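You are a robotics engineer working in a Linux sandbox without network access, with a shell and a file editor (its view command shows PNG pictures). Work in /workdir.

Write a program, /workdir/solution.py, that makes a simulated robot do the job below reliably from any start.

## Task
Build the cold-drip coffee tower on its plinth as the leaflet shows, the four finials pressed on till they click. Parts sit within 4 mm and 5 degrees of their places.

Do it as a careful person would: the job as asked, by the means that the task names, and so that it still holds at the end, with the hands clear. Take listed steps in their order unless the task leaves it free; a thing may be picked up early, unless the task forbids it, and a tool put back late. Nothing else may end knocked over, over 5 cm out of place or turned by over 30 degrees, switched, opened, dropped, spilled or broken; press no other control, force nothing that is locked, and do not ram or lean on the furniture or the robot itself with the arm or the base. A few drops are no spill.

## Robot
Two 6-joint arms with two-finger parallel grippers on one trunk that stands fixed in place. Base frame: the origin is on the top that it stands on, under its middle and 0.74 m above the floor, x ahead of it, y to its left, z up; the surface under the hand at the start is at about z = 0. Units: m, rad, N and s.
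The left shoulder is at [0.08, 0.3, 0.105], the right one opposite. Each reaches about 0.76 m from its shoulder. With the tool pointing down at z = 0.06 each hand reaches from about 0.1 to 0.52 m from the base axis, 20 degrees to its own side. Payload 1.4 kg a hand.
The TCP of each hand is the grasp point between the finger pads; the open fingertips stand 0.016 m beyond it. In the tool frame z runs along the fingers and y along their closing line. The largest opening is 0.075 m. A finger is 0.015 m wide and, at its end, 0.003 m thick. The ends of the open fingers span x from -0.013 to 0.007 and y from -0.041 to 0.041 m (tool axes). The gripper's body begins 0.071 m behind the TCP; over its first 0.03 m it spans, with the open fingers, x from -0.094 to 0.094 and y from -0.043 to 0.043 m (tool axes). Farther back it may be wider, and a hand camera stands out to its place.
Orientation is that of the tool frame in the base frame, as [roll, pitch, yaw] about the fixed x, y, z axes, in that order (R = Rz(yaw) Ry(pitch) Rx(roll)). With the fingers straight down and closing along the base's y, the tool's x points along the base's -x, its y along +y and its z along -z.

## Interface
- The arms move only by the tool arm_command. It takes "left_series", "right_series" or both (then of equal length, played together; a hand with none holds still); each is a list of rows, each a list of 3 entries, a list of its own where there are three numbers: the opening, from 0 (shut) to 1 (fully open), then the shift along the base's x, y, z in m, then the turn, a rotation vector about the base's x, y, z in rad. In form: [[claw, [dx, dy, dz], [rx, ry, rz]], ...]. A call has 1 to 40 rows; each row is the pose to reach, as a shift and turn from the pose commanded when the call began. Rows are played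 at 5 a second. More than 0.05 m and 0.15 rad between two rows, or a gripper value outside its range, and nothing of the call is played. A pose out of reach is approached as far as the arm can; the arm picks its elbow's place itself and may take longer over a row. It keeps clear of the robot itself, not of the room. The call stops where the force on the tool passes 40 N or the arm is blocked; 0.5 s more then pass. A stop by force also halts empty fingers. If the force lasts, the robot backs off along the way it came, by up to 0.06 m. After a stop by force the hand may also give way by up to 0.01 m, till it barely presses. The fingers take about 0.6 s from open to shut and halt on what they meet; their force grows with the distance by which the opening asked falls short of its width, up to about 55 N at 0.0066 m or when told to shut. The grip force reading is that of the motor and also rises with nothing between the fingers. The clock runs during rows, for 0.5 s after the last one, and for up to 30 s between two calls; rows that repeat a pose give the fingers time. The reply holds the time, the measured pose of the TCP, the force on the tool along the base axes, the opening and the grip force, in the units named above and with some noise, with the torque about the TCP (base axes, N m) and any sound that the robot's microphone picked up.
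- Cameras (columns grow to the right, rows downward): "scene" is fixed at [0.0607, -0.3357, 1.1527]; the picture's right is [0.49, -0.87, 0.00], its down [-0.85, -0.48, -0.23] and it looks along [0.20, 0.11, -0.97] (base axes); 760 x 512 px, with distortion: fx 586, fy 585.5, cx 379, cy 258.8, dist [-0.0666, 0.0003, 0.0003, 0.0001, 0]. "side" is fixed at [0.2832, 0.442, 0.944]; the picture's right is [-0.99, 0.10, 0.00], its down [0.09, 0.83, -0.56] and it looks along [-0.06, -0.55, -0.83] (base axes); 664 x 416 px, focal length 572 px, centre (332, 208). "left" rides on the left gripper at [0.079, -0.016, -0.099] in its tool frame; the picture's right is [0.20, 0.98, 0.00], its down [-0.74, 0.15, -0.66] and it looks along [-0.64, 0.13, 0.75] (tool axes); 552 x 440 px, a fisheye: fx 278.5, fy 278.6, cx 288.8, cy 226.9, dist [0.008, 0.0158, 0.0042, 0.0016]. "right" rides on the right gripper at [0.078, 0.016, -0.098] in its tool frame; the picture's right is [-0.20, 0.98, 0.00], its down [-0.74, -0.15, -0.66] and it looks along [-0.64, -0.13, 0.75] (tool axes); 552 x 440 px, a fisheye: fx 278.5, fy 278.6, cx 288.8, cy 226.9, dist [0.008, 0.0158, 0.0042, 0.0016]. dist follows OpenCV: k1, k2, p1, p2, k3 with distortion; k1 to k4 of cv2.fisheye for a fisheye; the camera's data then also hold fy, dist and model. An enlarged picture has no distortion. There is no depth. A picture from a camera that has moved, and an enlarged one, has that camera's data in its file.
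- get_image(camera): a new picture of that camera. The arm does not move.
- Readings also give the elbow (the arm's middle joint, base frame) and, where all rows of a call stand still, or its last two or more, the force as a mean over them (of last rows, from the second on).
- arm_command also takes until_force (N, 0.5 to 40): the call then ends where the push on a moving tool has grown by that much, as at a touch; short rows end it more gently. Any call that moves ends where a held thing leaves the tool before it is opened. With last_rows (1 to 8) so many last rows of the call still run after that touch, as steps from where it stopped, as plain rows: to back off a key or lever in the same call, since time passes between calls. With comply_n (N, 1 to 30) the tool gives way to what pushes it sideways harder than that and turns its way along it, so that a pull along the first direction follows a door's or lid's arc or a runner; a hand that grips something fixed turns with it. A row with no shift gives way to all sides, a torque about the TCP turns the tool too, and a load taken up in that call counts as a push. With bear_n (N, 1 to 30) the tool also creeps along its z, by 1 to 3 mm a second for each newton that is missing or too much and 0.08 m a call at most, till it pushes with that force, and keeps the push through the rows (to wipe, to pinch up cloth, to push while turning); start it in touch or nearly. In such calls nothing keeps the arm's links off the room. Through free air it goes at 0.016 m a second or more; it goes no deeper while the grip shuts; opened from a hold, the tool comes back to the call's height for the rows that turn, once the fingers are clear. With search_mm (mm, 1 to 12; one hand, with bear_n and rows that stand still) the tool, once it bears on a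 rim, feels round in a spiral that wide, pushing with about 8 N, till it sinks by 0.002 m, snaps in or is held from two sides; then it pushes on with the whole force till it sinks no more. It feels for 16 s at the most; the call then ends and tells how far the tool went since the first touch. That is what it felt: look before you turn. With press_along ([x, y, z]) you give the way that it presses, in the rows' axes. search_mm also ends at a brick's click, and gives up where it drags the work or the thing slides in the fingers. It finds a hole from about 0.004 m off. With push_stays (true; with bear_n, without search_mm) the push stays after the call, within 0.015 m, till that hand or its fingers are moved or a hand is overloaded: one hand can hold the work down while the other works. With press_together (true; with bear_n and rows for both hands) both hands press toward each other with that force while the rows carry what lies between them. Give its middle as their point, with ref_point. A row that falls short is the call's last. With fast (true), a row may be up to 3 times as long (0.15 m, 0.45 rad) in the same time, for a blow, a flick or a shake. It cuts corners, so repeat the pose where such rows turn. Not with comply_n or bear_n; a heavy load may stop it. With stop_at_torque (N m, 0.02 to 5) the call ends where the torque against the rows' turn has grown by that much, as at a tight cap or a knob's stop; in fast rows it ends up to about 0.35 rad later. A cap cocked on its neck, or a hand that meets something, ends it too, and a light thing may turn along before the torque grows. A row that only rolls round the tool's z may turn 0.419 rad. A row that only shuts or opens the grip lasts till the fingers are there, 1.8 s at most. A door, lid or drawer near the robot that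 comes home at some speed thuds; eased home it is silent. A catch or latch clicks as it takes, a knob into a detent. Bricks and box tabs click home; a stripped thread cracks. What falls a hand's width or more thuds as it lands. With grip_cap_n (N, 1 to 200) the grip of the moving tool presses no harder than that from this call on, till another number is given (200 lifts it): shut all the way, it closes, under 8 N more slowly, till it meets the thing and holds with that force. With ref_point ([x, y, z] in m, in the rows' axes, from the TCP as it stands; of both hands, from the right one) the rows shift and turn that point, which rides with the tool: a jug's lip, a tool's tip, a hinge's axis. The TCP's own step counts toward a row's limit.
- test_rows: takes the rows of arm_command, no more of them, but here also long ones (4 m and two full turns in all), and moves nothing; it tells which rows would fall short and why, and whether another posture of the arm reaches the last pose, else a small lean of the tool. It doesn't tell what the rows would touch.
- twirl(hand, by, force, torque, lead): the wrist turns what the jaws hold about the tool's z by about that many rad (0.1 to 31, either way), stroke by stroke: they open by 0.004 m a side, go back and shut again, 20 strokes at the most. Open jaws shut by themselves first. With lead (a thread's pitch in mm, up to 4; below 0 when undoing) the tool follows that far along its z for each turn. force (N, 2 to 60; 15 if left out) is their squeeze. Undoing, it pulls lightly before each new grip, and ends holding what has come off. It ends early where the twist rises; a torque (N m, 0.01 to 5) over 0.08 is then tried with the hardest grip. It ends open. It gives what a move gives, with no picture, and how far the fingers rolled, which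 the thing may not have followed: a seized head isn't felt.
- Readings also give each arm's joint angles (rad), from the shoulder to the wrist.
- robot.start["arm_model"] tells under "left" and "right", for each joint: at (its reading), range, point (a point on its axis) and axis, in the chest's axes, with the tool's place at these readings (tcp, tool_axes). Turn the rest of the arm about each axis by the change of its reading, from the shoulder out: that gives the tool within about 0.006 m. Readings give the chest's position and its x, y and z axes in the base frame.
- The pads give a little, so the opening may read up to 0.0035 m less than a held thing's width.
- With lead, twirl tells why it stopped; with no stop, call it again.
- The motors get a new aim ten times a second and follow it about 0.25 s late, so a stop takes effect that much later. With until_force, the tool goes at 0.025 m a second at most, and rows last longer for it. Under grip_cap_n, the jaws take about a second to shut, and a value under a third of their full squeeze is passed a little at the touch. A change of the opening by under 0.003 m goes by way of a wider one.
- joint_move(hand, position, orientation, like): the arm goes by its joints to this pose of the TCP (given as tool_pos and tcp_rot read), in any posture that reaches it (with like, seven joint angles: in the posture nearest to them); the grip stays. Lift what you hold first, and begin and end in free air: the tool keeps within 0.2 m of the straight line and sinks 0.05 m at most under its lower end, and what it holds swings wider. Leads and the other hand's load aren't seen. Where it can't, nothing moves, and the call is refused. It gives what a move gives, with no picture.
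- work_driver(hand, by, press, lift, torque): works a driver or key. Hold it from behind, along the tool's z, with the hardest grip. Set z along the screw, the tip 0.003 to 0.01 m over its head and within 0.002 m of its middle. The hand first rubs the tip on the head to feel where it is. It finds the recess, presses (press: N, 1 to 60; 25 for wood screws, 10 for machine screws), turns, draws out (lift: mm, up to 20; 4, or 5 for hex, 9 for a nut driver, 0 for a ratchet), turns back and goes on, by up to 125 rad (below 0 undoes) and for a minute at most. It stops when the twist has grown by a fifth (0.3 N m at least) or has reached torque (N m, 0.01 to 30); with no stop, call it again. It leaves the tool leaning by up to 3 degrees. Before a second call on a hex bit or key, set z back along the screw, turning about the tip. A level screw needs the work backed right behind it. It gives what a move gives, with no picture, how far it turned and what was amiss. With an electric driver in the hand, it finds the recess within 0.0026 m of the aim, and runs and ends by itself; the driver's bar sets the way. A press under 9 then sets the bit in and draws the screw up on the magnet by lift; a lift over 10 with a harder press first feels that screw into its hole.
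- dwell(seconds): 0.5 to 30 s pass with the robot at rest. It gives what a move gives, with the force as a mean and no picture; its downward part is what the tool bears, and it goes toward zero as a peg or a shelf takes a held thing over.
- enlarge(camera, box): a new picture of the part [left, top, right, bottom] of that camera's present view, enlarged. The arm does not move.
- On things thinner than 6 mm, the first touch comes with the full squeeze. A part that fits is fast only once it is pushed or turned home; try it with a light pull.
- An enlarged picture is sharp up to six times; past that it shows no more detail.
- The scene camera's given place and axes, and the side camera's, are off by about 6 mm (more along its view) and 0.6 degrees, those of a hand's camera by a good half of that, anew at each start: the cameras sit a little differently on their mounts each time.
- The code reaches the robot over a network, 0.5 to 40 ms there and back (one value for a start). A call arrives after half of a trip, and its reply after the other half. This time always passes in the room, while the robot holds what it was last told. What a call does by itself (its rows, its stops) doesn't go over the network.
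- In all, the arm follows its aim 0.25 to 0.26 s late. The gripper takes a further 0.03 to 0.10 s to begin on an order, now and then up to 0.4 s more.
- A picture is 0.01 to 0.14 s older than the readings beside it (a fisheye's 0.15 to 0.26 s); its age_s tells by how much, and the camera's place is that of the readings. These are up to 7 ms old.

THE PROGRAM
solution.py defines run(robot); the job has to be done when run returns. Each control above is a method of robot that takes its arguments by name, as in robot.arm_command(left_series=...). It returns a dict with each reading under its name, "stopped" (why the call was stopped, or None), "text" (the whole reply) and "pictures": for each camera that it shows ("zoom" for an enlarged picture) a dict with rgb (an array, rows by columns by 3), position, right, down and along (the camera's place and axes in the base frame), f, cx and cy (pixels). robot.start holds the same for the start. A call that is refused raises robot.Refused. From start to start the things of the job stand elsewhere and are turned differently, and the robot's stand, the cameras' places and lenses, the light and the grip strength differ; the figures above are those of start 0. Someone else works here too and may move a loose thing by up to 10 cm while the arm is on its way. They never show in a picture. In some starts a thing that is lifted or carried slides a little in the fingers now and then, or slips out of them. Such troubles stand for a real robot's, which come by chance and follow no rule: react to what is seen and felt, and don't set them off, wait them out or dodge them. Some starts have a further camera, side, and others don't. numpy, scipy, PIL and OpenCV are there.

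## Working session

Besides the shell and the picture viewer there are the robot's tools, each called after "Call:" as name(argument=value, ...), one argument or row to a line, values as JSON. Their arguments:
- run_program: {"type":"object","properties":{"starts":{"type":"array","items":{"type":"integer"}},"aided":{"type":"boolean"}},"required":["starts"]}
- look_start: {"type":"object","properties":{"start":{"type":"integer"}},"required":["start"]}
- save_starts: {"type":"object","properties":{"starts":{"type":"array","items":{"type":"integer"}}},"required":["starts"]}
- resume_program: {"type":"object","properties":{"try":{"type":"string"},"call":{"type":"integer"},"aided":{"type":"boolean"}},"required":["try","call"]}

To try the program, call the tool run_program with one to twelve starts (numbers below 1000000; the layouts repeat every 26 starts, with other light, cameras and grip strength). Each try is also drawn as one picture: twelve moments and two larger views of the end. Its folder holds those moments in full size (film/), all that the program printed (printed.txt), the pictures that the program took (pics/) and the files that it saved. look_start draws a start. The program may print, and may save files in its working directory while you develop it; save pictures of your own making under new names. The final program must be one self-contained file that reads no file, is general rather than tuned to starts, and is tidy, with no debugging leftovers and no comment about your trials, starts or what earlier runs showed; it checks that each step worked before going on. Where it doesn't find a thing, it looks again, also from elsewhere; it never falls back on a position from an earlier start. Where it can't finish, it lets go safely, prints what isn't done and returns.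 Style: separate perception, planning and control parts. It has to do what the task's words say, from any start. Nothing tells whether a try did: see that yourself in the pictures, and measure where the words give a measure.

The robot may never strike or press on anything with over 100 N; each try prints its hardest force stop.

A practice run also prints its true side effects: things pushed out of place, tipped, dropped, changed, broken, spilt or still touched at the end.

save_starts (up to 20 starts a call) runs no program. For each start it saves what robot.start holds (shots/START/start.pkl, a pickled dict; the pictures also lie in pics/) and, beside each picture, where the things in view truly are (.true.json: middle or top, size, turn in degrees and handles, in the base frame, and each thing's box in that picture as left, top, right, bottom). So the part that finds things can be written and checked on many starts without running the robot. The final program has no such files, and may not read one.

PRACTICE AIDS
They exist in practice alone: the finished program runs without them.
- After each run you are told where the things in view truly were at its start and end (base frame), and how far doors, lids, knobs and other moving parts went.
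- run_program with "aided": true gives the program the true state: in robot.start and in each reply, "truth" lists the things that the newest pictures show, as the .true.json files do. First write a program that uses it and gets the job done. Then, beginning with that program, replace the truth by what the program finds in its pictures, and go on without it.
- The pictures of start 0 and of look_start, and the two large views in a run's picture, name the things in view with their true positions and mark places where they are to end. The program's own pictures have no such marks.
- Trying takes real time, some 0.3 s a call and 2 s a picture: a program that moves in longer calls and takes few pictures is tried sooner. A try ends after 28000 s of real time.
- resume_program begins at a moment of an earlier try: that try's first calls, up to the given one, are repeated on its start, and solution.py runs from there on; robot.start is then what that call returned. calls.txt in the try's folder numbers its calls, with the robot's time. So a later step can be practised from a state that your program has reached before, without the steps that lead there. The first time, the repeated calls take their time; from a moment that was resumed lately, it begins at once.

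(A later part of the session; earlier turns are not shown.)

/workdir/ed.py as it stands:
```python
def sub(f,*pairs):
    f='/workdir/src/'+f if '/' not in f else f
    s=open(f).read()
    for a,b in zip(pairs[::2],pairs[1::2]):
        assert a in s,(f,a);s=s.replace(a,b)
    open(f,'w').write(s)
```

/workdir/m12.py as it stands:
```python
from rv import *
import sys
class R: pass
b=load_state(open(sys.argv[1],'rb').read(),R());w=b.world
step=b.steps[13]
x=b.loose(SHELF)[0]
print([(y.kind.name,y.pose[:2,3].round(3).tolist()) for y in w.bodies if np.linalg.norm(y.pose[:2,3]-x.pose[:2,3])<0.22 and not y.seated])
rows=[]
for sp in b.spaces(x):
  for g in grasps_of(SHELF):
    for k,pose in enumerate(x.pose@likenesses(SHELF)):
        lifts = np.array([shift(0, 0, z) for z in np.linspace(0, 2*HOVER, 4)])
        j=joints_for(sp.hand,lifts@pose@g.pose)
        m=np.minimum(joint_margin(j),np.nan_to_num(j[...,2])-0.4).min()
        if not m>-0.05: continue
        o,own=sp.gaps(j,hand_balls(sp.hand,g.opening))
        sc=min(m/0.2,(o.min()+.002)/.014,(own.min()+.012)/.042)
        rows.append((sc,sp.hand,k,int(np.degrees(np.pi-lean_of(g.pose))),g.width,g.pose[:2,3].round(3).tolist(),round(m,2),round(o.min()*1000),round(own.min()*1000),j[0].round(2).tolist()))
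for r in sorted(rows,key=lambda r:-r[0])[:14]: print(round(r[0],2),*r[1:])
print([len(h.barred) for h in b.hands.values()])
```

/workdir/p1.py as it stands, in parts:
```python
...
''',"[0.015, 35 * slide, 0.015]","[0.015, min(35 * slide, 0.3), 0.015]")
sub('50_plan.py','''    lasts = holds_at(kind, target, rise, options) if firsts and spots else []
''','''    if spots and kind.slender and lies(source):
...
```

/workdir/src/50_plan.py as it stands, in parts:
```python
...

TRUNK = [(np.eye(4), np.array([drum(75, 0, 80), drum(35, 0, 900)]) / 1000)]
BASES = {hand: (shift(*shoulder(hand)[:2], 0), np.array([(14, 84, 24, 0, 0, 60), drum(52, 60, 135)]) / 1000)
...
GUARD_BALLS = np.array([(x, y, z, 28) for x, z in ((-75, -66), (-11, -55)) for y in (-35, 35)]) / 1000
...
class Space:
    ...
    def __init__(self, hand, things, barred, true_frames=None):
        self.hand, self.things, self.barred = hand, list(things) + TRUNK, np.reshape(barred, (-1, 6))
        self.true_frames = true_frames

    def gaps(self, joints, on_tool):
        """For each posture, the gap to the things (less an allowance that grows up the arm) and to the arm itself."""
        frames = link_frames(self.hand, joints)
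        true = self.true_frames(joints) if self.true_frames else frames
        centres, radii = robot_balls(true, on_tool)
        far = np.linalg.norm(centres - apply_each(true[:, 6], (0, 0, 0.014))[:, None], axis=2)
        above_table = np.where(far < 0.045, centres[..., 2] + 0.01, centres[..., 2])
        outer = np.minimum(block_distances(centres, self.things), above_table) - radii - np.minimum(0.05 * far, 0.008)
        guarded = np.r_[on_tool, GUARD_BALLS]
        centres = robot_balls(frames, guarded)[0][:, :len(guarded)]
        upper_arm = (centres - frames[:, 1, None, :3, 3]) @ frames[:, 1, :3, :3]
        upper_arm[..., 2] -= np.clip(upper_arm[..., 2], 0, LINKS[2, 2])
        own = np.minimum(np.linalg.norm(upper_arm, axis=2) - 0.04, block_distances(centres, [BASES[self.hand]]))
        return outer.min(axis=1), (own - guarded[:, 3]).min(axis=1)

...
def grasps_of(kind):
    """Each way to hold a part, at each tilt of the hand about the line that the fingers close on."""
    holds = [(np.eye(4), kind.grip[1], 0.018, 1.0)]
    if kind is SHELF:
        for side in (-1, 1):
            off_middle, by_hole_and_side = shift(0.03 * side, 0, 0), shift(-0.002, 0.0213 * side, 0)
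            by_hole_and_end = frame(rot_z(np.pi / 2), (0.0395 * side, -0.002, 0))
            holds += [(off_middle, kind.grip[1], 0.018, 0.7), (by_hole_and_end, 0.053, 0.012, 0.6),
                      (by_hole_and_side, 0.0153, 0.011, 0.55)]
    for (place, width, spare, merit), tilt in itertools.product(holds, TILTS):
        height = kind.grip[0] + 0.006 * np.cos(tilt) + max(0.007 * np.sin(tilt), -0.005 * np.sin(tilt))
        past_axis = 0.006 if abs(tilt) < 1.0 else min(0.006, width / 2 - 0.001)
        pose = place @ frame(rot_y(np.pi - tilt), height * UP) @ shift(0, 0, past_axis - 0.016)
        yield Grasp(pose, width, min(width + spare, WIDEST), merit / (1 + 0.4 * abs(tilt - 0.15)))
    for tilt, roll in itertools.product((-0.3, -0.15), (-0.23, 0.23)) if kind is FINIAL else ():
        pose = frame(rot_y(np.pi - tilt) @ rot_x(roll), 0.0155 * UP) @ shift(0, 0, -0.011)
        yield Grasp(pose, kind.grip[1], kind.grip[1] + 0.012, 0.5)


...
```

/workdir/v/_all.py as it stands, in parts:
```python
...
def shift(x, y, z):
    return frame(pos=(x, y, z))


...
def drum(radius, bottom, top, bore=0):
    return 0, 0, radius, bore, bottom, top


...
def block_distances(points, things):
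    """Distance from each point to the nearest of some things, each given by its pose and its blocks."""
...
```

View /workdir/v/a.png

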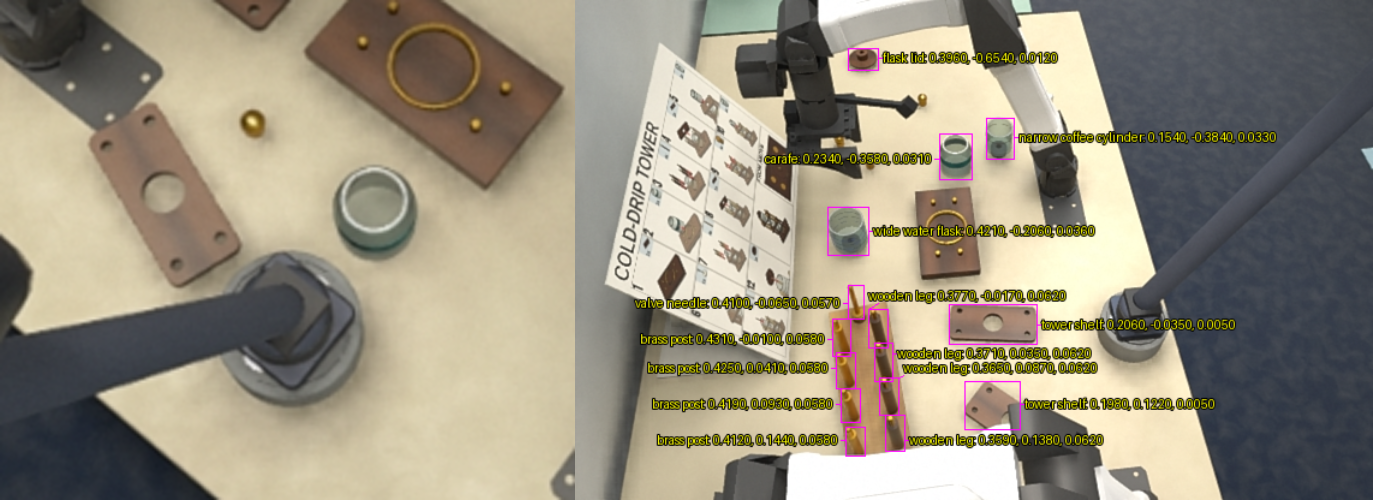

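```bash
cd /workdir && cp -r src src_v19 && python - <<'E'
from ed import sub
sub('50_plan.py','TRUNK = [(np.eye(4), np.array([drum(75, 0, 80), drum(35, 0, 900)]) / 1000)]','TRUNK = [(np.eye(4), np.array([drum(58, 0, 35), drum(42, 35, 75), drum(24, 75, 900)]) / 1000)]',
'self.hand, self.things, self.barred = hand, list(things) + TRUNK, np.reshape(barred, (-1, 6))\n        self.true_frames = true_frames','self.hand, self.things, self.barred, self.true_frames = hand, things, np.reshape(barred, (-1, 6)), true_frames',
'and to the arm itself."""','and to the robot."""',
'''        guarded = np.r_[on_tool, GUARD_BALLS]
''','''        to_trunk, guarded = block_distances(centres, TRUNK) - radii, np.r_[on_tool, GUARD_BALLS]
''',
'return outer.min(axis=1), (own - guarded[:, 3]).min(axis=1)','return outer.min(axis=1), np.c_[own - guarded[:, 3], to_trunk].min(axis=1)',
'''            off_middle, by_hole_and_side = shift(0.03 * side, 0, 0), shift(-0.002, 0.0213 * side, 0)
''','''            by_hole_and_side = shift(-0.002, 0.0213 * side, 0)
''',
'''            holds += [(off_middle, kind.grip[1], 0.018, 0.7), (by_hole_and_end, 0.053, 0.012, 0.6),
                      (by_hole_and_side, 0.0153, 0.011, 0.55)]
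''','''            holds += [(shift(x * side, 0, 0), kind.grip[1], 0.018, merit) for x, merit in ((0.03, 0.7), (0.046, 0.4))]
            holds += [(by_hole_and_end, 0.053, 0.012, 0.6), (by_hole_and_side, 0.0153, 0.011, 0.55)]
''')
E
for f in runs/019_start96/state_13_692.bin runs/019_start106/state_13_687.bin; do python m12.py $f | head -7 | cut -c1-200 & done; wait; cat src/46_find.py
```

```text
[('shelf', [0.043, -0.169]), ('finial', [0.232, -0.166]), ('finial', [0.128, -0.322])]
0.38 right 0 19 0.053 [0.04, 0.001] 0.33 11 4 [1.48, 0.1, 2.29, 1.1, 0.03, -0.09]
0.29 right 0 29 0.053 [0.04, 0.003] 0.24 2 8 [1.48, 0.28, 2.19, 1.19, 0.04, -0.08]
0.13 left 0 19 0.0153 [0.001, 0.021] 0.26 0 47 [-1.39, 0.82, 1.19, 1.19, 0.34, -1.38]
0.09 left 0 29 0.0153 [0.003, 0.021] 0.23 -1 64 [-1.34, 0.89, 1.16, 1.23, 0.51, -1.31]
0.07 left 1 48 0.053 [-0.04, -0.009] 0.96 -1 -8 [-1.51, 0.32, 2.09, -0.11, 0.04, 0.04]
0.07 left 1 48 0.0153 [-0.009, -0.021] 0.08 -1 50 [-1.38, 0.87, 1.1, 1.37, 0.82, 1.85]
[('plinth', [0.221, 0.041]), ('shelf', [0.029, 0.14]), ('finial', [0.108, 0.121])]
0.43 left 1 36 0.053 [0.04, -0.008] 0.21 8 6 [-2.13, -0.1, 2.38, 1.02, -0.61, -1.85]
0.43 left 1 42 0.053 [0.04, -0.009] 0.09 9 7 [-2.21, -0.03, 2.36, 1.07, -0.69, -1.97]
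0.37 left 1 29 0.053 [0.04, -0.007] 0.33 11 4 [-2.05, -0.15, 2.4, 0.97, -0.52, -1.73]
0.33 left 1 24 0.053 [0.04, -0.006] 0.43 11 2 [-1.96, -0.18, 2.41, 0.94, -0.42, -1.63]
0.32 left 1 24 0.058 [0.042, 0.0] 0.46 11 2 [-1.77, -0.42, 2.59, 0.56, 0.05, 0.12]
0.3 left 0 0 0.053 [-0.04, -0.002] 0.53 10 1 [-2.0, -0.18, 2.42, 0.89, -0.0, 1.48]
# ---------------------------------------------------------------- perception: finding what is missing

def floor_under(spots, bodies):
    """The height of the table, or of the highest board, under each spot."""
    heights = np.zeros(len(spots))
    for body in (body for body in bodies if body.kind in (PLINTH, RACK, SHELF) and not body.holder):
        top = body.pose[2, 3] + body.kind.bulk[0, 5]
        over = block_distances(np.c_[spots, np.full(len(spots), top - 0.002)], [(body.pose, body.kind.bulk[:1])]) < 0
        heights = np.maximum(heights, top * over)
    return heights


def fallen(place, rest, slides, twist):
    """The pose and covariance of a part that rests at about this place, perhaps propped up by something."""
    lever = block_diag(place[:3, :3], place[:3, :3]) @ carried(rest[:3, 3])
    return place @ rest, lever @ variances(slides, [0.004, 0.1, 0.1, twist]) @ lever.T


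def alike(kind, a, b):
    return np.linalg.norm(kind.middle(a) - kind.middle(b)) < 0.012 and a[:3, 2] @ b[:3, 2] > 0.95


class Finder:
    """Finds the kit's things in wide pictures, and maps the bare table and whatever else stands on it."""
    FALL_RANGE = 0.14

    def __init__(self, world):
        self.world, self.pegs, self.stale, self.lost, self.refuted = world, ON_RACK, True, {}, []
        self.last_loss = None
        self.bare, self.covered, self.foreign = np.zeros((3,) + TopView.GRID.shape[:2], bool)

    def missing(self):
        return {kind: count - len(self.world.of_kind(kind)) for kind, count in STOCK.items()
                if len(self.world.of_kind(kind)) < count}

    def scan(self, camera, least_quality):
        """Adds the missing things that stand on the table. Returns the suspects for lost parts, the likeliest first."""
        world, suspects = self.world, []
        self.lost = {body: place for body, place in self.lost.items() if body.kind in self.missing()}
        view = world.picture(camera)
        top, self.stale = TopView(view, camera.locate(view)[0]), False
        for kind in STOCK:
            for spot in top.spots(kind, STOCK[kind] + 5) if kind.patch and kind in self.missing() else ():
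                if kind in self.missing() and not self._taken(kind.middle(spot), world.bodies):
                    self._try_standing(camera, kind, spot, least_quality)
            if world.of_kind(PLINTH) and not world.of_kind(LEAFLET) and camera.name not in SIDES:
                self._add_leaflet(camera, view)
        for body, place in self.lost.items():
            if body.kind in self.missing() and not body.holder and world.look(camera, body, upset=body.drift(0.004)):
                self._add(body)
            if body.kind in self.missing():
                suspects += self._suspects(camera, top, body.kind, place, least_quality - 0.1 * (body.kind in GLASSES))
        if camera is world.fixed[0]:
            self._map(top, camera)
        return suspects

    @staticmethod
    def _taken(point, bodies):
        things = [(body.pose, body.kind.bulk) for body in bodies if not body.holder]
        return bool(things) and block_distances([point, point * [1, 1, 0.2]], things).min() < 0.003

    def _best_fit(self, camera, guesses, margin):
        """Looks closely at guesses (kind, shape, pose, covariance). Returns the best one's kind and fit, and the view."""
        world, fits = self.world, []
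        points = np.concatenate([apply(pose, corners_of(kind.blocks)) for kind, _, pose, _ in guesses])
        view = world.zoom(camera, apply(inverse(camera.locate()[0]), points), margin)
        for kind, shape, pose, covariance in guesses if view else ():
            back = inverse(camera.locate(view)[0])
            axes, prior = block_diag(back[:3, :3], back[:3, :3]), back @ pose
            fit = fit_pose(view, shape, prior, axes @ covariance @ axes.T, world.occluders(camera, view, kind, prior))
            if len(fit.points) > max(0.5 * len(outline_of(view, shape, prior).points), FEWEST_POINTS):
                fits.append((kind, fit, view))
        return max(fits, key=lambda found: found[1].quality, default=(None, None, None))

    def _try_standing(self, camera, kind, spot, least_quality):
        world, covariance = self.world, variances([0.006, 0.006, 0.005, 0.008, 0.008, 0.05 * (not kind.round)])
        if kind is RACK:
            shape = kind.shape + [solid for rod, peg in self.pegs for solid in placed(rod.shape, peg)]
            guesses = [(kind, shape, spot @ spin(angle), covariance) for angle in (0, np.pi)]
        else:
            guesses = [(rival, rival.shape, spot, covariance) for rival in (GLASSES if kind in GLASSES else [kind])]
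        kind, fit, view = self._best_fit(camera, guesses, 0.025 if kind is RACK else 0.015)
        if kind in self.missing() and fit.quality > least_quality + 0.08 * (kind is FINIAL):
            found = camera.locate(view)[0] @ fit.pose
            pose = frame(rot_z(yaw_of(found)), found[:3, 3] * [1, 1, 0])
            body = self._add(Body(world.belief, kind, pose, on_table(0.03, 0.1 * (not kind.round))))
            world.absorb(fit, *world.sighting(camera, body, view))
            for rod_kind, peg in self.pegs * (kind is RACK):
                rod = self._add(Body(world.belief, rod_kind, peg, np.eye(6)))
                world.rest_on(rod, body, body.pose @ peg, standing(0.0005))
                rod.peg = peg

    def _suspects(self, camera, top, kind, place, least_quality):
        """Fits of a fallen part: where something strange covers the table, and where its outline shows near a place."""
        world, groups, suspects = self.world, [], []
        hidden = top.shadow_of(self._arm_clouds(camera)) | self.foreign
        for spot in top.strays(kind, hidden | top.shadow_of(self._thing_clouds()), 5) if kind.toppled else ():
            slides, twist = ((0.012, 0.005), 0.08) if kind.slender else ((0.005, 0.005), 0.2)
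            groups.append([fallen(spot, rest, slides, twist) for rest in kind.rests(2 if kind.slender else 10)])
        if camera.name not in SIDES:
            groups += [[guess] for guess in self._outline_guesses(camera, kind, place, hidden)]
        parts = [body for body in world.bodies if body.kind.round]
        for group in groups:
            _, fit, view = self._best_fit(camera, [(kind, kind.shape, *guess) for guess in group], 0.012)
            note('  fallen?', camera.name, kind.name, fit and (kind.middle(camera.locate(view)[0] @ fit.pose).round(3), round(np.degrees(lean_of(camera.locate(view)[0] @ fit.pose))), round(fit.quality, 2), len(fit.points)))
            if fit and fit.quality > least_quality:
                pose = camera.locate(view)[0] @ fit.pose
                if not self._taken(kind.middle(pose), parts):
                    body = Body(world.belief, kind, pose, variances([0.03, 0.03, 0.006], [0.15] * 3))
                    world.absorb(fit, *world.sighting(camera, body, view))
                    suspects.append((fit.quality, body))
        return [body for _, body in sorted(suspects, key=lambda suspect: -suspect[0])]

    def _outline_guesses(self, camera, kind, centre, hidden):
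        """The poses at rest round a centre at which most of a part's outline lies on unexplained edges."""
        world = self.world
        cells = TopView.GRID[(np.linalg.norm(TopView.GRID - centre[:2], axis=2) < self.FALL_RANGE) & ~hidden]
        back = inverse(camera.locate()[0])
        view = world.zoom(camera, apply(back, centre + self.FALL_RANGE * circle(16)), 0.02)
        if not view or not len(cells):
            return []
        outlines = [outline_of(view, body.kind.shape, world.sighting(camera, body)[0]) for body in world.bodies]
        pixel = np.linalg.norm(apply(back, centre)) / view.focal[0]
        view.ignore(np.concatenate([line.pixels for line in outlines]), int(0.0012 / pixel) + 1)
        cells, rests = np.c_[cells, floor_under(cells, world.bodies)], kind.rests(72) + kind.leanings(36)
        scores = sweep_pose(view, kind.shape, [back @ frame(pos=centre) @ rest for rest in rests],
                            (cells - centre) @ back[:3, :3].T, int(0.002 / pixel) + 1)
        guesses, axes = [], np.array([rest[:3, 2] for rest in rests])
        for _ in range(6):
            rest, cell = np.unravel_index(scores.argmax(), scores.shape)
            guesses.append(fallen(frame(pos=cells[cell]), rests[rest], (0.003, 0.003), 0.04))
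            scores[np.ix_(np.abs(axes @ axes[rest]) > 0.95, np.linalg.norm(cells - cells[cell], axis=1) < 0.016)] = 0
        return guesses

    def examine(self, suspect, confirm):
        """Keeps a suspect as the lost part if it is confirmed, and otherwise remembers it as a false lead."""
        kind, pose = suspect.kind, suspect.pose
        if kind in self.missing() and not any(alike(kind, pose, lead) for other, lead in self.refuted if other is kind):
            self.world.bodies.append(suspect)
            confirmed = confirm(suspect)
            self.world.forget(suspect)
            if confirmed:
                self._add(suspect)
            else:
                self.refuted.append((kind, pose))

    def _add(self, body):
        """Adds a thing, in place of any clutter that it was taken for."""
        world, thing = self.world, [(body.pose, body.kind.bulk)]
        world.clutter = [lump for lump in world.clutter if block_distances(lump[0][None, :3, 3], thing) > body.kind.radius]
        world.bodies.append(body)
        return body

    def _add_leaflet(self, camera, view):
        """The leaflet leans behind the plinth, on the side away from the robot."""
        plinth, back = self.world.of_kind(PLINTH)[0].pose, inverse(camera.locate(view)[0])
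        away = spin(np.copysign(np.pi / 2, plinth[:2, 1] @ plinth[:2, 3]))
        axes = block_diag(back[:3, :3], back[:3, :3])
        pose = back @ plinth @ away @ frame(rot_y(LEAFLET_LEAN), (0.26, 0, 0))
        for slide, twist in ((0.04, 0.1), (0.01, 0.02)):
            spread = axes @ variances([slide, slide, 0.004, 0.005, 0.005, twist]) @ axes.T
            fit = fit_pose(view, LEAFLET.shape, pose, spread)
            pose = fit.pose
        if fit.quality > 0.6:
            self.world.bodies.append(Body(self.world.belief, LEAFLET, inverse(back) @ pose, on_table(0.005, 0.01)))

    def lose(self, body):
        """Forgets a thing that is not where it was, and with the rack all that stood on it."""
        rods = [rod for rod in self.world.bodies if rod.peg is not None and body.kind is RACK]
        self.stale, self.last_loss = True, body.kind.middle(self.world.placing(body)[0]) * [1, 1, 0]
        if body.kind is RACK:
            self.pegs = [(rod.kind, rod.peg) for rod in rods]
        else:
            self.lost[body] = self.last_loss
        self.world.forget(body, *rods)

    def take_stock(self, camera):
        """Loses the things whose places on the table a new picture shows to be empty."""
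        world = self.world
        top = TopView(world.picture(camera), camera.locate()[0])
        for body in [body for body in world.bodies if body.kind.patch and not body.seated and not body.holder]:
            if not lies(body.pose) and top.lacks(body.kind, body.pose) and world.in_sight(camera, body):
                if not world.look(camera, body, upset=body.drift(0.01)):
                    note('  vanished', body.kind.name)
                    self.lose(body)

    def _thing_clouds(self):
        things = STAND + [(self.world.placing(body)[0], body.kind.blocks) for body in self.world.bodies]
        return [apply(pose, corners_of([block])) for pose, blocks in things for block in blocks]

    def _arm_clouds(self, camera):
        """Rings round the arms' balls, as this camera sees them."""
        eye, clouds = camera.locate()[0], []
        for hand in self.world.hands.values():
            for centre, radius in zip(*robot_balls(hand.frames(hand.joints), hand_balls(hand.name, hand.opening))):
                if (distance := np.linalg.norm(centre - eye[:3, 3])) > radius + 0.02:
                    clouds.append(centre + circle(8) @ eye[:3, :3].T * (radius + 0.003 + 0.02 * distance))
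        return clouds

    def _map(self, top, camera):
        """Notes where the table is bare, and where something covers it that is neither the robot nor a known thing."""
        bare = cv2.blur(top.likeness(0.0)["table"], (2, 2)) > 0.5
        clear_view = top.seen & ~top.shadow_of(self._arm_clouds(camera))
        self.bare = bare | self.bare & ~clear_view
        self.covered = (self.covered | clear_view) & ~self.bare & ~top.shadow_of(self._thing_clouds())
        other, wide = self.covered.astype(np.uint8), cv2.getStructuringElement(cv2.MORPH_ELLIPSE, (45, 45))
        beyond = cv2.dilate(cv2.morphologyEx(other | ~top.seen, cv2.MORPH_OPEN, wide), np.ones((9, 9)))
        depth = cv2.distanceTransform(other, cv2.DIST_L2, 5) * top.CELL * (beyond == 0)
        depth *= np.min([np.linalg.norm(top.GRID - shoulder(hand)[:2], axis=2) for hand in SIDES], axis=0) < 0.7
        clutter = self.world.clutter = []
        while depth.max() > 0.008 and len(clutter) < 60:
            cell = np.unravel_index(depth.argmax(), depth.shape)
            radius = depth[cell]
            clutter.append((shift(*top.GRID[cell], 0), np.array([drum(radius + 0.004, 0, 0.02 + 2 * radius)])))
            depth[np.linalg.norm(top.GRID - top.GRID[cell], axis=2) < 1.2 * radius + 0.006] = 0
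```

```bash
cd /workdir && cat src/42_spot.py; grep -E "STEP|MISHAP|LOST|confirm|survey|barred|fallen|vanished" runs/019_start110/notes.txt | awk '$1>=880' | cut -c1-130 | head -48
```

```text
# ---------------------------------------------------------------- perception: spotting things on the table by colour

def ramp(x, low, high):
    return np.clip((x - low) / (high - low), 0, 1).astype(np.float32)


class TopView:
    """A picture laid out flat on the table, with each spot's likeness to the colours of the kit."""
    CELL = 0.003
    GRID = np.stack(np.meshgrid(np.arange(-0.3, 0.85, CELL), np.arange(-0.95, 0.8, CELL), indexing="ij"), axis=-1)

    def __init__(self, view, camera_pose):
        self.view, self.back = view, inverse(camera_pose)
        self.logs = np.log(cv2.GaussianBlur(view.rgb, (0, 0), 0.7).astype(np.float32) + 8)
        x, y = np.moveaxis(self.GRID, -1, 0)
        colours, self.seen = self._laid_out(self.logs, 0.0)
        middle = colours[self.seen & (x > 0.05) & (x < 0.5) & (np.abs(y + 0.1) < 0.5)]
        self.table = np.median(middle[middle[:, 0] >= np.median(middle[:, 0]) - 0.2], axis=0) if len(middle) else 0.0

    def _laid_out(self, image, height, grid=GRID):
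        points = apply(self.back, np.concatenate([grid, np.full(grid.shape[:2] + (1,), height)], axis=2))
        pixels = self.view.project(points.reshape(-1, 3)).reshape(grid.shape)
        return self.view.sample(image, pixels), self.view.inside(pixels) & (points[..., 2] > 0.02)

    def likeness(self, height, grid=GRID):
        colours, seen = self._laid_out(self.logs, height, grid)
        red, light, blue = np.moveaxis(colours - self.table, -1, 0)
        warm, yellow = red - light, light - blue
        maps = {"table": (ramp(-np.abs(warm), -0.07, -0.04) * ramp(-np.abs(yellow - 0.02), -0.12, -0.07)
                          * ramp(light, -0.6, -0.4)),
                "dark wood": ramp(warm, 0.0, 0.06) * ramp(-light, 0.12, 0.3) * ramp(-yellow, -0.4, -0.25),
                "light wood": ramp(warm, 0.05, 0.12) * ramp(yellow, 0.03, 0.12),
                "brass": ramp(yellow, 0.25, 0.6) * ramp(-warm, -0.55, -0.4),
                "glass": ramp(-warm, 0.01, 0.05) * ramp(-light, 0.05, 0.2) * ramp(light, -1.5, -1.1),
                "white": ramp(-yellow, 0.03, 0.08) * ramp(light, -0.15, 0.0)}
        return {name: likeness * seen for name, likeness in maps.items()}

    def lacks(self, kind, pose):
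        """Whether the table shows where a thing should stand."""
        colour, height, half_x, half_y, radius = kind.patch
        points = apply(pose, circle(16) * (np.array([half_x, half_y, 0]) + 0.6 * radius) / 1000)
        maps = self.likeness(pose[2, 3] + height / 1000, points[None, :, :2])
        return maps["table"].mean() > max(0.5, maps[colour].mean())

    def shadow_of(self, clouds):
        """The spots of the table that the hulls of these clouds of points hide from the camera."""
        mask = np.zeros(self.logs.shape[:2], np.uint8)
        for points in (apply(self.back, cloud) for cloud in clouds):
            if np.any(ahead := points[:, 2] > 0.02):
                pixels = self.view.project(points[ahead]).clip(-2000, 2000)
                cv2.fillConvexPoly(mask, cv2.convexHull(np.int32(np.rint(pixels))), 1)
        return cv2.dilate(self._laid_out(mask, 0.0)[0], np.ones((7, 7))) > 0

    def spots(self, kind, count):
        """The likeliest poses of a thing that stands on the table: its colour within its footprint, table around."""
        colour, height, *footprint = kind.patch
        maps = self.likeness(height / 1000)
        return self._matches(maps[colour], maps["table"], np.array(footprint) / 1000, count)

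    def strays(self, kind, known, count):
        """The likeliest places of a toppled part: where something that is not known covers the table."""
        height, radius = np.array(kind.toppled[1:]) / 1000
        maps = self.likeness(min(height, radius))
        odd = np.maximum(1 - maps["table"], maps["glass"]) * (self.seen & ~known)
        return self._matches(odd, 1 - odd, np.array([kind.height / 2 - radius, 0, radius]), count)

    def _matches(self, inside, around, footprint, count):
        """Frames on the table at which a footprint (half length, half width, corner radius) suits two maps best."""
        half, radius = footprint[:2], footprint[2]
        reach = int((np.hypot(*half) + radius + 0.03) / self.CELL)
        offsets = np.stack(np.mgrid[-reach:reach + 1, -reach:reach + 1], axis=-1) * self.CELL
        yaws, scores = np.arange(0, np.pi, np.pi / 30 if half.any() else np.pi), []
        for yaw in yaws:
            gap = np.linalg.norm(np.maximum(np.abs(offsets @ rot_z(yaw)[:2, :2]) - half, 0), axis=2) - radius
            inner, outer = (np.float32(m / m.sum()) for m in (gap <= 0, (gap > 0.008) & (gap < 0.022)))
            scores.append(cv2.filter2D(inside, -1, inner - 0.6 * outer) * (0.25 + 0.75 * cv2.filter2D(around, -1, outer)))
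        best, turned, found = np.max(scores, axis=0), np.argmax(scores, axis=0), []
        while len(found) < count and best.max() > 0.13:
            cell = np.unravel_index(best.argmax(), best.shape)
            found.append(frame(rot_z(yaws[turned[cell]]), np.r_[self.GRID[cell], 0]))
            best[np.linalg.norm(self.GRID - self.GRID[cell], axis=2) < max(1.2 * (np.hypot(*half) + radius), 0.018)] = 0
        return found
911 STEP finial right 0.08 16 0.019 (array([ 0.114, -0.032]), np.False_) 
928 MISHAP stopped in row 11 (right hand): the held thing left the tool; the commanded pose is now the measured one
930   LOST finial 0.0 [ 0.211 -0.278  0.178]
950   fallen? scene finial (array([0.628, 0.709, 0.004]), 86, 0.48, 77)
951   fallen? scene finial (array([0.606, 0.692, 0.007]), 85, 0.62, 84)
952   fallen? scene finial (array([0.501, 0.64 , 0.018]), 88, 0.29, 84)
952   fallen? scene finial None
953   fallen? scene finial (array([ 0.23 , -0.303,  0.006]), 85, 0.42, 101)
954   fallen? scene finial (array([ 0.23 , -0.303,  0.006]), 86, 0.31, 79)
955   fallen? scene finial (array([ 0.214, -0.269,  0.01 ]), 86, 0.32, 81)
956   fallen? scene finial (array([ 0.215, -0.299,  0.009]), 85, 0.32, 80)
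957   fallen? scene finial (array([ 0.235, -0.307,  0.012]), 75, 0.34, 102)
958   fallen? scene finial (array([ 0.216, -0.278,  0.009]), 77, 0.37, 81)
959   fallen? scene finial (array([ 0.241, -0.275,  0.009]), 86, 0.33, 102)
959 survey scene {'finial': 1}
971   fallen? scene finial (array([0.612, 0.557, 0.011]), 76, 0.17, 104)
972   fallen? scene finial (array([0.692, 0.558, 0.015]), 89, 0.31, 88)
973   fallen? scene finial (array([0.644, 0.54 , 0.005]), 83, 0.18, 85)
974   fallen? scene finial (array([0.666, 0.555, 0.015]), 75, 0.2, 106)
975   fallen? scene finial (array([0.714, 0.562, 0.008]), 88, 0.23, 88)
976   fallen? scene finial (array([ 0.101, -0.205,  0.005]), 84, 0.74, 103)
977   fallen? scene finial (array([ 0.098, -0.204,  0.005]), 81, 0.47, 86)
978   fallen? scene finial (array([ 0.094, -0.203,  0.012]), 8, 0.37, 62)
979   fallen? scene finial (array([ 0.099, -0.203,  0.005]), 83, 0.49, 86)
980   fallen? scene finial (array([ 0.098, -0.278,  0.012]), 95, 0.38, 80)
981   fallen? scene finial (array([ 0.101, -0.203,  0.006]), 87, 0.33, 85)
981   confirm finial [] [ 0.101 -0.205  0.003] 84
981 survey scene {'finial': 1}
993   fallen? side finial (array([0.214, 0.436, 0.004]), 5, 0.58, 86)
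994   fallen? side finial (array([ 0.719, -0.651,  0.008]), 77, 0.25, 81)
995   fallen? side finial (array([0.209, 0.344, 0.003]), 73, 0.49, 85)
996   fallen? side finial (array([0.21 , 0.425, 0.012]), 7, 0.56, 86)
997   fallen? side finial (array([ 0.462, -0.444,  0.01 ]), 85, 0.46, 86)
998   fallen? side finial (array([ 0.268, -0.176,  0.029]), 89, 0.54, 81)
999   fallen? side finial (array([ 0.233, -0.174,  0.032]), 6, 0.53, 86)
1000   fallen? side finial (array([ 0.233, -0.176,  0.031]), 95, 0.52, 90)
1001   fallen? side finial (array([ 0.082, -0.289,  0.009]), 83, 0.24, 91)
1002   fallen? side finial (array([ 0.267, -0.176,  0.03 ]), 93, 0.37, 85)
1003   fallen? side finial (array([ 0.213, -0.205,  0.011]), 81, 0.34, 90)
1003 survey side {'finial': 1}
1016   fallen? scene finial (array([ 0.085, -0.541,  0.008]), 89, 0.38, 87)
1016   fallen? scene finial None
1017   fallen? scene finial (array([0.513, 0.63 , 0.017]), 80, 0.31, 102)
1018   fallen? scene finial (array([0.605, 0.691, 0.007]), 84, 0.55, 84)
1019   fallen? scene finial (array([0.519, 0.563, 0.01 ]), 93, 0.34, 107)
1020   fallen? scene finial (array([ 0.101, -0.205,  0.005]), 84, 0.73, 102)
1021   fallen? scene finial (array([ 0.098, -0.204,  0.005]), 82, 0.44, 86)
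1022   fallen? scene finial (array([ 0.101, -0.205,  0.011]), 18, 0.65, 84)
```

View /workdir/runs/019_start110/film.png

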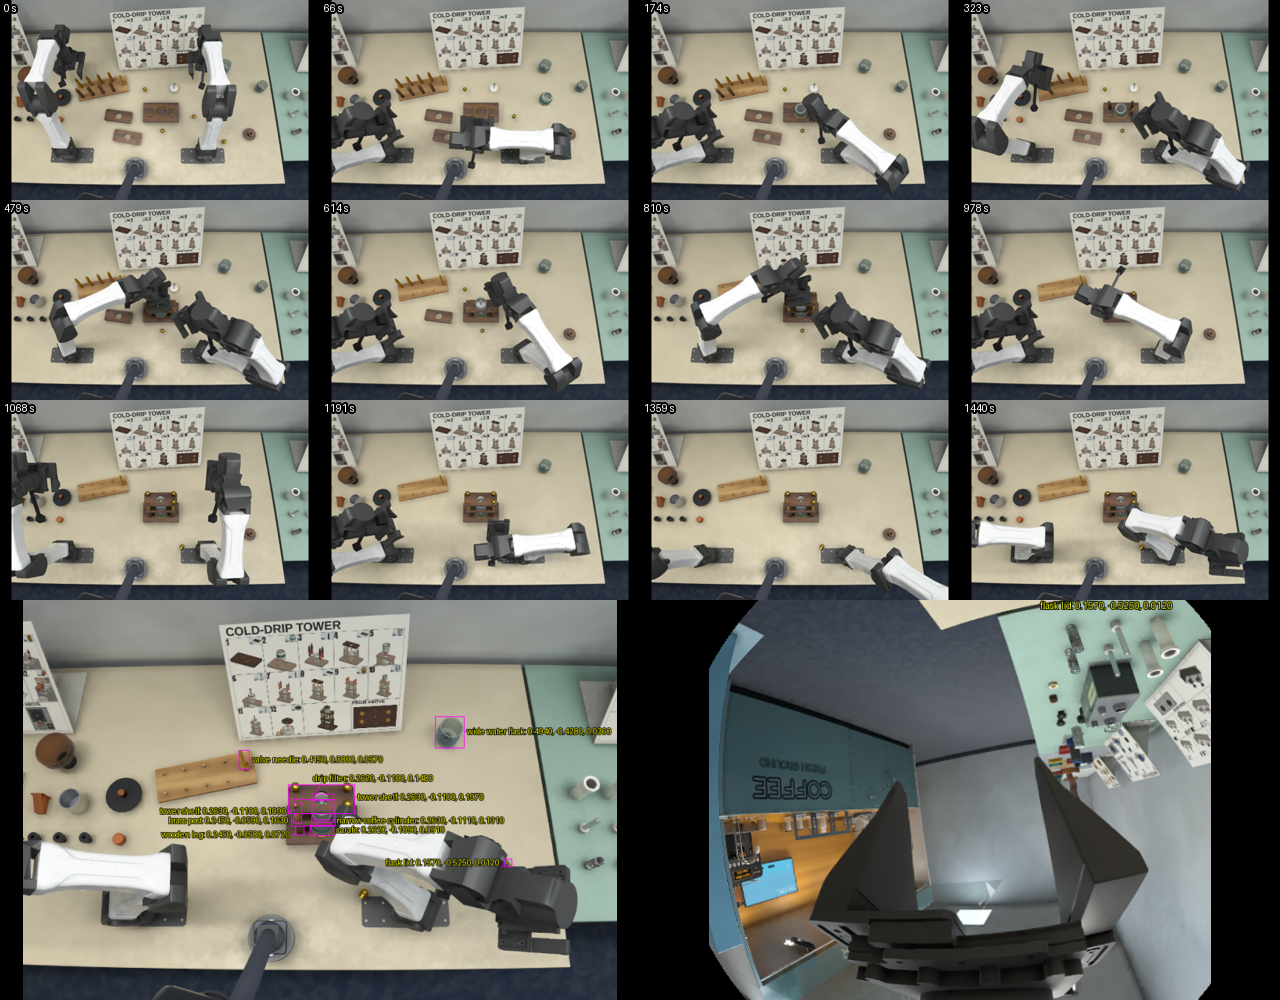

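```bash
cd /workdir && grep -E "STEP|MISHAP|LOST|confirm|barred|vanished|placed" runs/019_start120/notes.txt | cut -c1-130 | head -40; echo; grep -nE "MISHAP" runs/019_start120/notes.txt | head -4
```

```text
75 STEP carafe right 1.18 8 0.057 True 
111   placed [True, True] [-0.1 -1.   0.3] 0.1
115 STEP wooden leg right 1.01 30 0.017 True 
155   placed [True, True] [-0.1  0.  -0.4] 0.4
159 STEP wooden leg right 0.97 30 0.017 True 
175 MISHAP injected drop
177   LOST wooden leg 0.0 [ 0.248 -0.169  0.184]
412   confirm wooden leg [True, True] [0.338 0.18  0.057] 2
414 STEP wooden leg left 0.8 36 0.017 True 
492   placed [True, True] [-0.2 -0.3 -0.5] 0.2
496 STEP wooden leg left 0.66 16 0.017 True 
633 MISHAP the wooden leg does not go in
748 MISHAP the wooden leg does not go in
766 STEP wooden leg left 1.14 16 0.017 True 
891 MISHAP the wooden leg does not go in
1016 MISHAP the wooden leg does not go in
1034 STEP wooden leg left 1.14 16 0.017 True 
1154 MISHAP the wooden leg does not go in
1277 MISHAP the wooden leg does not go in
1295 STEP wooden leg left 1.14 16 0.017 True 
1419 MISHAP the wooden leg does not go in

90:175 MISHAP injected drop
478:633 MISHAP the wooden leg does not go in
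602:748 MISHAP the wooden leg does not go in
738:891 MISHAP the wooden leg does not go in
```

```bash
cd /workdir && cat src/44_world.py src/40_belief.py
```

```text
# ---------------------------------------------------------------- perception: keeping track of the things

NO_UPSET = np.zeros((6, 6))


class World:
    """The cameras and the things, and the ways to learn about them from pictures."""
    SHAPE_ERROR = 0.0002

    def __init__(self, robot):
        self.robot, self.belief, self.bodies, self.clutter = robot, Belief(), [], []
        views = {name: View(picture) for name, picture in robot.start["pictures"].items()}
        self.hands = {hand: HandCamera(self.belief, hand, views[hand], told_pose(robot.start, hand)) for hand in SIDES}
        self.fixed = [FixedCamera(self.belief, name, views[name]) for name in ("scene", "side") if name in views]

    def of_kind(self, kind):
        return [body for body in self.bodies if body.kind is kind]

    def obstacles(self, *skipped):
        return [(body.pose, body.kind.blocks) for body in self.bodies
                if body not in skipped and not body.holder] + self.clutter

    def forget(self, *bodies):
        self.bodies = [body for body in self.bodies if body not in bodies]

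    def rest_on(self, body, support, pose, covariance):
        """Takes the body to stand at this pose, which is known relative to its support."""
        body.pose, body.holder = pose, None
        self.belief.rebase(body.index, [(support, carried(pose[:3, 3] - support.pose[:3, 3]))], covariance)

    def doubt(self, body, covariance):
        self.belief.rebase(body.index, [(body, np.eye(6))], covariance)

    def take(self, body, camera):
        body.pose, links = self.sighting(camera, body)
        body.holder, body.peg = camera, None
        self.belief.rebase(body.index, links, np.zeros((6, 6)))

    def leave(self, body):
        body.pose, links = self.placing(body)
        body.holder = None
        self.belief.rebase(body.index, links, np.zeros((6, 6)))

    def placing(self, body):
        """The body's pose in the base frame, and the links that this depends on."""
        if not body.holder:
            return body.pose, [(body, np.eye(6))]
        eye, slopes = body.holder.locate()
        pose, rot = eye @ body.pose, eye[:3, :3]
        return pose, [(body, block_diag(rot, rot)), (body.holder, carried(pose[:3, 3] - eye[:3, 3]) @ slopes)]

    def sighting(self, camera, body, view=None):
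        """The body's pose in the camera's frame, and the links that this depends on."""
        if body.holder is camera:
            return body.pose, [(body, np.eye(6))]
        (pose, links), (eye, slopes) = self.placing(body), camera.locate(view)
        back = block_diag(eye[:3, :3].T, eye[:3, :3].T)
        links = links + [(camera, -carried(pose[:3, 3] - eye[:3, 3]) @ slopes)]
        return inverse(eye) @ pose, [(member, back @ part) for member, part in links]

    def picture(self, camera):
        return View(self.robot.get_image(camera=camera.name)["pictures"][camera.name])

    def zoom(self, camera, points, margin):
        """An enlarged picture round points given in the camera's frame, or None if they are out of view."""
        lens = camera.lens
        pixels = lens.project(points)[points[:, 2] > 0.02]
        if not lens.inside(np.r_[pixels, pixels.mean(axis=0, keepdims=True)] if len(pixels) else pixels, 10).any():
            return None
        margin = margin * lens.focal[0] / np.linalg.norm(points.mean(axis=0))
        low, high = np.maximum(pixels.min(axis=0) - margin, 0), np.minimum(pixels.max(axis=0) + margin, lens.size)
        size = lens.size * np.clip(((high - low) / lens.size).max(), 1 / 6, 1)
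        if size[0] > 0.6 * lens.size[0]:
            return self.picture(camera)
        corner = np.clip((low + high - size) / 2, 0, lens.size - size)
        box = np.r_[corner, corner + size].astype(int).tolist()
        return View(self.robot.enlarge(camera=camera.name, box=box)["pictures"]["zoom"])

    def occluders(self, camera, view, kind, pose, skipped=None):
        """The solids, in the camera's frame, that may hide a thing at this pose."""
        back, middle = inverse(camera.locate(view)[0]), kind.middle(pose)
        solids = [solid for hand in self.hands.values() if hand is not camera for solid in placed(hand.shape(), back)]
        if camera.name in SIDES:
            solids += placed(hand_shape(camera.opening), inverse(camera.mount))
        for body in self.bodies:
            other = body.pose if body.holder is camera else back @ self.placing(body)[0]
            centre = body.kind.middle(other)
            reach = sum(np.hypot(k.radius, k.height / 2) / np.linalg.norm(c)
                        for k, c in ((kind, middle), (body.kind, centre)))
            if body is not skipped and np.linalg.norm(unit(centre) - unit(middle)) < 1.2 * reach:
                solids += placed(body.kind.shape, other)
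        return solids

    def absorb(self, fit, prior, links):
        """Takes in a fit, no further than the shapes are known: least of all in depth and for small outlines."""
        middle = fit.points.mean(axis=0)
        extent, ray = 2 * np.sqrt(np.mean(np.sum((fit.points - middle) ** 2, axis=1))), unit(middle)
        floor = block_diag(np.eye(3) + np.outer(ray, ray) * (middle @ middle) / extent ** 2, np.eye(3) * 2 / extent ** 2)
        lever = carried(fit.pose[:3, 3] - middle)
        damping = np.linalg.inv(np.eye(6) + fit.information @ lever @ floor @ lever.T * self.SHAPE_ERROR ** 2)
        pull = fit.information @ step_between(prior, fit.pose) + fit.pull
        self.belief.observe(links, damping @ fit.information, damping @ pull)

    def measure(self, camera, view, body, upset):
        """Takes in what a picture shows of a body, and tells whether it was found.

        upset is the covariance of a sudden shift that the body may have had; it is assumed if it fits clearly better.
        """
        kind, (prior, links) = body.kind, self.sighting(camera, body, view)
        axis, slopes = prior[:3, 2] * kind.round, links[0][1]
        least = block_diag(np.eye(3) * 0.0004 ** 2, (np.eye(3) - np.outer(axis, axis)) * 0.004 ** 2)
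        spread, occluders = 2 * self.belief.spread(links) + least, self.occluders(camera, view, kind, prior, body)
        fit = fit_pose(view, kind.shape, prior, spread, occluders)
        if upset.any() and fit.quality < 0.9:
            other = fit_pose(view, kind.shape, prior, spread + slopes @ upset @ slopes.T, occluders)
            if other.quality > max(fit.quality + 0.06, kind.least_fit + 0.05) and len(other.points) >= FEWEST_POINTS:
                note('  upset', camera.name, kind.name, '%.2f %.2f' % (fit.quality, other.quality), (step_between(prior, other.pose) * 1000).round(1))
                self.doubt(body, upset)
                fit = other
        note_fit(self, camera, view, body, fit, prior)
        found = fit.quality > kind.least_fit and len(fit.points) >= FEWEST_POINTS
        if found:
            self.absorb(fit, prior, links)
        return found

    def in_sight(self, camera, body):
        pose = self.sighting(camera, body)[0]
        occluders = self.occluders(camera, None, body.kind, pose, body)
        return len(outline_of(camera.lens, body.kind.shape, pose, occluders).points) >= FEWEST_POINTS

    def look(self, camera, *bodies, upset=NO_UPSET):
        """Measures bodies in one picture and returns those that were found. The last one may have had an upset."""
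        shown = [body for body in bodies if self.in_sight(camera, body)]
        if not shown:
            return []
        sightings = [self.sighting(camera, body) for body in shown]
        points = [apply(pose, corners_of(body.kind.blocks)) for body, (pose, _) in zip(shown, sightings)]
        doubt = max(np.linalg.eigvalsh(self.belief.spread(links)[:3, :3]).max() for _, links in sightings)
        margin = 0.003 + 2.5 * np.sqrt(doubt) + 1.5 * np.sqrt(upset.diagonal()[:3].max())
        view = self.zoom(camera, np.concatenate(points), margin)
        return [body for body in shown if view and self.measure(camera, view, body, upset * (body is bodies[-1]))]

    def compare(self, cameras, body, guides, upset=NO_UPSET):
        """Measures a body together with the things that it is to fit, by the first camera that shows them."""
        for camera in cameras:
            if camera.name in SIDES:
                camera.loosen(0.02)
            if self.in_sight(camera, body):
                found = self.look(camera, *guides, body, upset=upset)
                if body in found and len(found) > 1:
                    return True
                if camera.name in SIDES and not found:
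                    camera.loosen(3.0, scale=4.0)
        return False

    def measure_fingers(self, camera):
        """Finds where the camera sits on its hand from the fingertips that it sees."""
        prior, shape = inverse(camera.mount), finger_shape(FINGER_END, camera.opening)
        tips = apply(prior, [(0, y * (camera.opening / 2 + 0.006), z) for y in (-1, 1) for z in (-0.008, 0.018)])
        view = self.zoom(camera, tips, 0.01)
        slopes = -block_diag(prior[:3, :3], prior[:3, :3]) @ carried(-camera.mount[:3, 3])
        links = [(camera, slopes @ np.eye(len(camera.errors))[camera.MOUNT])]
        spread = 2 * self.belief.spread(links) + variances([0.0004] * 3, [0.002] * 3)
        fit = fit_pose(view, shape, prior, spread, placed(finger_shape(FINGER_ROOT, camera.opening), prior))
        if fit.quality > 0.7:
            self.absorb(fit, prior, links)
        return fit.quality > 0.7
# ---------------------------------------------------------------- perception: one joint estimate of robot and things

def on_table(slide, twist=0.0):
    """Covariance of the pose of a thing that stands flat."""
    return variances([slide, slide, 0.0002, 0.001, 0.001, twist])


def standing(slide):
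    """Covariance of the pose of a part relative to its seat."""
    return variances([slide, slide, 0.0003, 0.005, 0.005, 0.0])


class Belief:
    """A Kalman filter over the errors of its members. Links are pairs of a member and a Jacobian."""

    def __init__(self):
        self.covariance, self.members = np.zeros((0, 0)), []

    def enrol(self, member, covariance):
        member.index = len(self.covariance) + np.arange(len(covariance))
        self.covariance = block_diag(self.covariance, covariance)
        self.members.append(member)

    def _rows(self, links):
        rows = np.zeros((6, len(self.covariance)))
        for member, slopes in links:
            rows[:, member.index] += slopes
        return rows

    def spread(self, links):
        rows = self._rows(links)
        return rows @ self.covariance @ rows.T

    def rebase(self, index, links, noise):
        """From now on the six errors at index are those that the links give, plus fresh noise."""
        rows = self._rows(links)
        cross = rows @ self.covariance
        self.covariance[index, :], self.covariance[:, index] = cross, cross.T
        self.covariance[np.ix_(index, index)] = cross @ rows.T + noise

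    def observe(self, links, information, pull):
        rows = self._rows(links)
        cross = self.covariance @ rows.T
        gain = cross @ np.linalg.inv(np.eye(6) + information @ rows @ cross)
        self.covariance -= gain @ information @ cross.T
        self.covariance = (self.covariance + self.covariance.T) / 2
        for member in self.members:
            member.nudge(gain[member.index] @ pull)


class Body:
    """A thing with its pose: in the base frame, or in the frame of the camera of the hand that holds it."""

    def __init__(self, belief, kind, pose, covariance):
        self.kind, self.pose, self.holder, self.peg, self.seated = kind, pose, None, None, False
        belief.enrol(self, covariance)

    def nudge(self, step):
        self.pose = moved(self.pose, step)

    def drift(self, slide):
        """Covariance of a shift by about this much, as a loose thing may have had where it rests."""
        if lies(self.pose):
            return variances([slide, slide, slide / 3, 4 * slide, 4 * slide, 10 * slide])
        return on_table(slide, 8 * slide * (not self.kind.round))


class FixedCamera:
    def __init__(self, belief, name, view):
        self.name, self.lens, self.pose = name, view, view.told_pose
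        belief.enrol(self, variances([0.007] * 3, [0.01] * 3))

    def nudge(self, step):
        self.pose = moved(self.pose, step)

    def locate(self, view=None):
        return self.pose, np.eye(6)


class HandCamera:
    """The camera on a hand, with the arm's errors that set its true place apart from the one that is read.

    The errors are: each link's frame, each joint's give under gravity, its play to the side of the load and
    to the side of its last motion, the camera's mount, and a rest that fades as the arm moves.
    """
    FRAMES, GIVE, PLAY, LAG, MOUNT, REST = (slice(a, b) for a, b in itertools.pairwise((0, 36, 42, 48, 54, 60, 66)))
    REST_SPREAD = variances([0.0008] * 3, [0.004] * 3)

    def __init__(self, belief, hand, view, told_tool):
        self.belief, self.name, self.lens = belief, hand, view
        self.told_mount = inverse(told_tool) @ view.told_pose
        self.errors, self.joints, self.way, self.opening = np.zeros(66), joints_for(hand, told_tool), np.zeros(6), WIDEST
        frames = np.c_[np.full((6, 3), 0.0015), 0.006 + 0.035 * np.abs(AXES)]
        frames[0] = 0.006, 0.006, 0.004, 0.013, 0.013, 0.04
        belief.enrol(self, block_diag(variances(frames.ravel(), [0, 0.003, 0.003, 0.015, 0.015, 0.015], [0.005] * 6,
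                                                [0.0025] + [0.001] * 5, [0.003] * 3, [0.007] * 3), self.REST_SPREAD))

    def nudge(self, step):
        self.errors += step

    def track(self, joints, opening):
        """Takes in a new reading."""
        change = joints - self.joints
        self.way = np.clip(self.way + change / 0.003, -1, 1)
        self.joints, self.opening = joints, opening
        self.loosen(np.linalg.norm(change))

    def loosen(self, travel, scale=1.0):
        kept = np.exp(-travel / 0.8)
        slopes = np.eye(66)[self.REST] * kept
        self.errors[self.REST] *= kept
        self.belief.rebase(self.index[self.REST], [(self, slopes)], (1 - kept ** 2) * scale ** 2 * self.REST_SPREAD)

    @property
    def mount(self):
        return moved(self.told_mount, self.errors[self.MOUNT])

    def _loads(self, joints):
        torques = gravity_torques(link_frames(self.name, joints))
        return torques, np.tanh(torques / 0.05), self.way

    def frames(self, joints):
        """The true frames of the links and the tool, for any array of readings."""
        give = sum(load * self.errors[part] for load, part in zip(self._loads(joints), (self.GIVE, self.PLAY, self.LAG)))
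        return link_frames(self.name, joints + give, self.errors[self.FRAMES].reshape(6, 6))

    def tool(self, joints=None):
        """The true pose of the tool at these readings."""
        return moved(self.frames(self.joints if joints is None else joints)[6], self.errors[self.REST])

    def shape(self):
        """The hand and the arm in the base frame, as they hide things from other cameras."""
        body = hand_balls(self.name, self.opening)[2 * len(FINGER_BALLS):]
        arm = Balls(*robot_balls(self.frames(self.joints), body + [0, 0, 0, 0.004]))
        return placed(hand_shape(self.opening), self.tool()) + shape_of(arm)

    def readings_for(self, pose):
        """The joint readings at which the tool truly has this pose."""
        aim = joints = joints_for(self.name, pose)
        for _ in range(4):
            if np.all(np.isfinite(joints)):
                joints = joints + aim - joints_for(self.name, self.tool(joints))
        return joints

    def locate(self, view=None):
        """The camera's pose, at the view's readings if one is given, and how it moves with the errors."""
        joints = self.joints if view is None else joints_for(self.name, view.told_pose @ inverse(self.told_mount))
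        frames, tool = self.frames(joints), self.tool(joints)
        pose = tool @ self.mount
        parents = [np.eye(3)] + list(frames[:5, :3, :3])
        columns = [carried(pose[:3, 3] - frames[j, :3, 3]) @ block_diag(parents[j], parents[j]) for j in range(6)]
        columns += [joint_slopes(frames, pose[:3, 3]) * load for load in self._loads(joints)]
        columns += [block_diag(tool[:3, :3], tool[:3, :3]), carried(pose[:3, 3] - tool[:3, 3])]
        return pose, np.concatenate(columns, axis=1)
```

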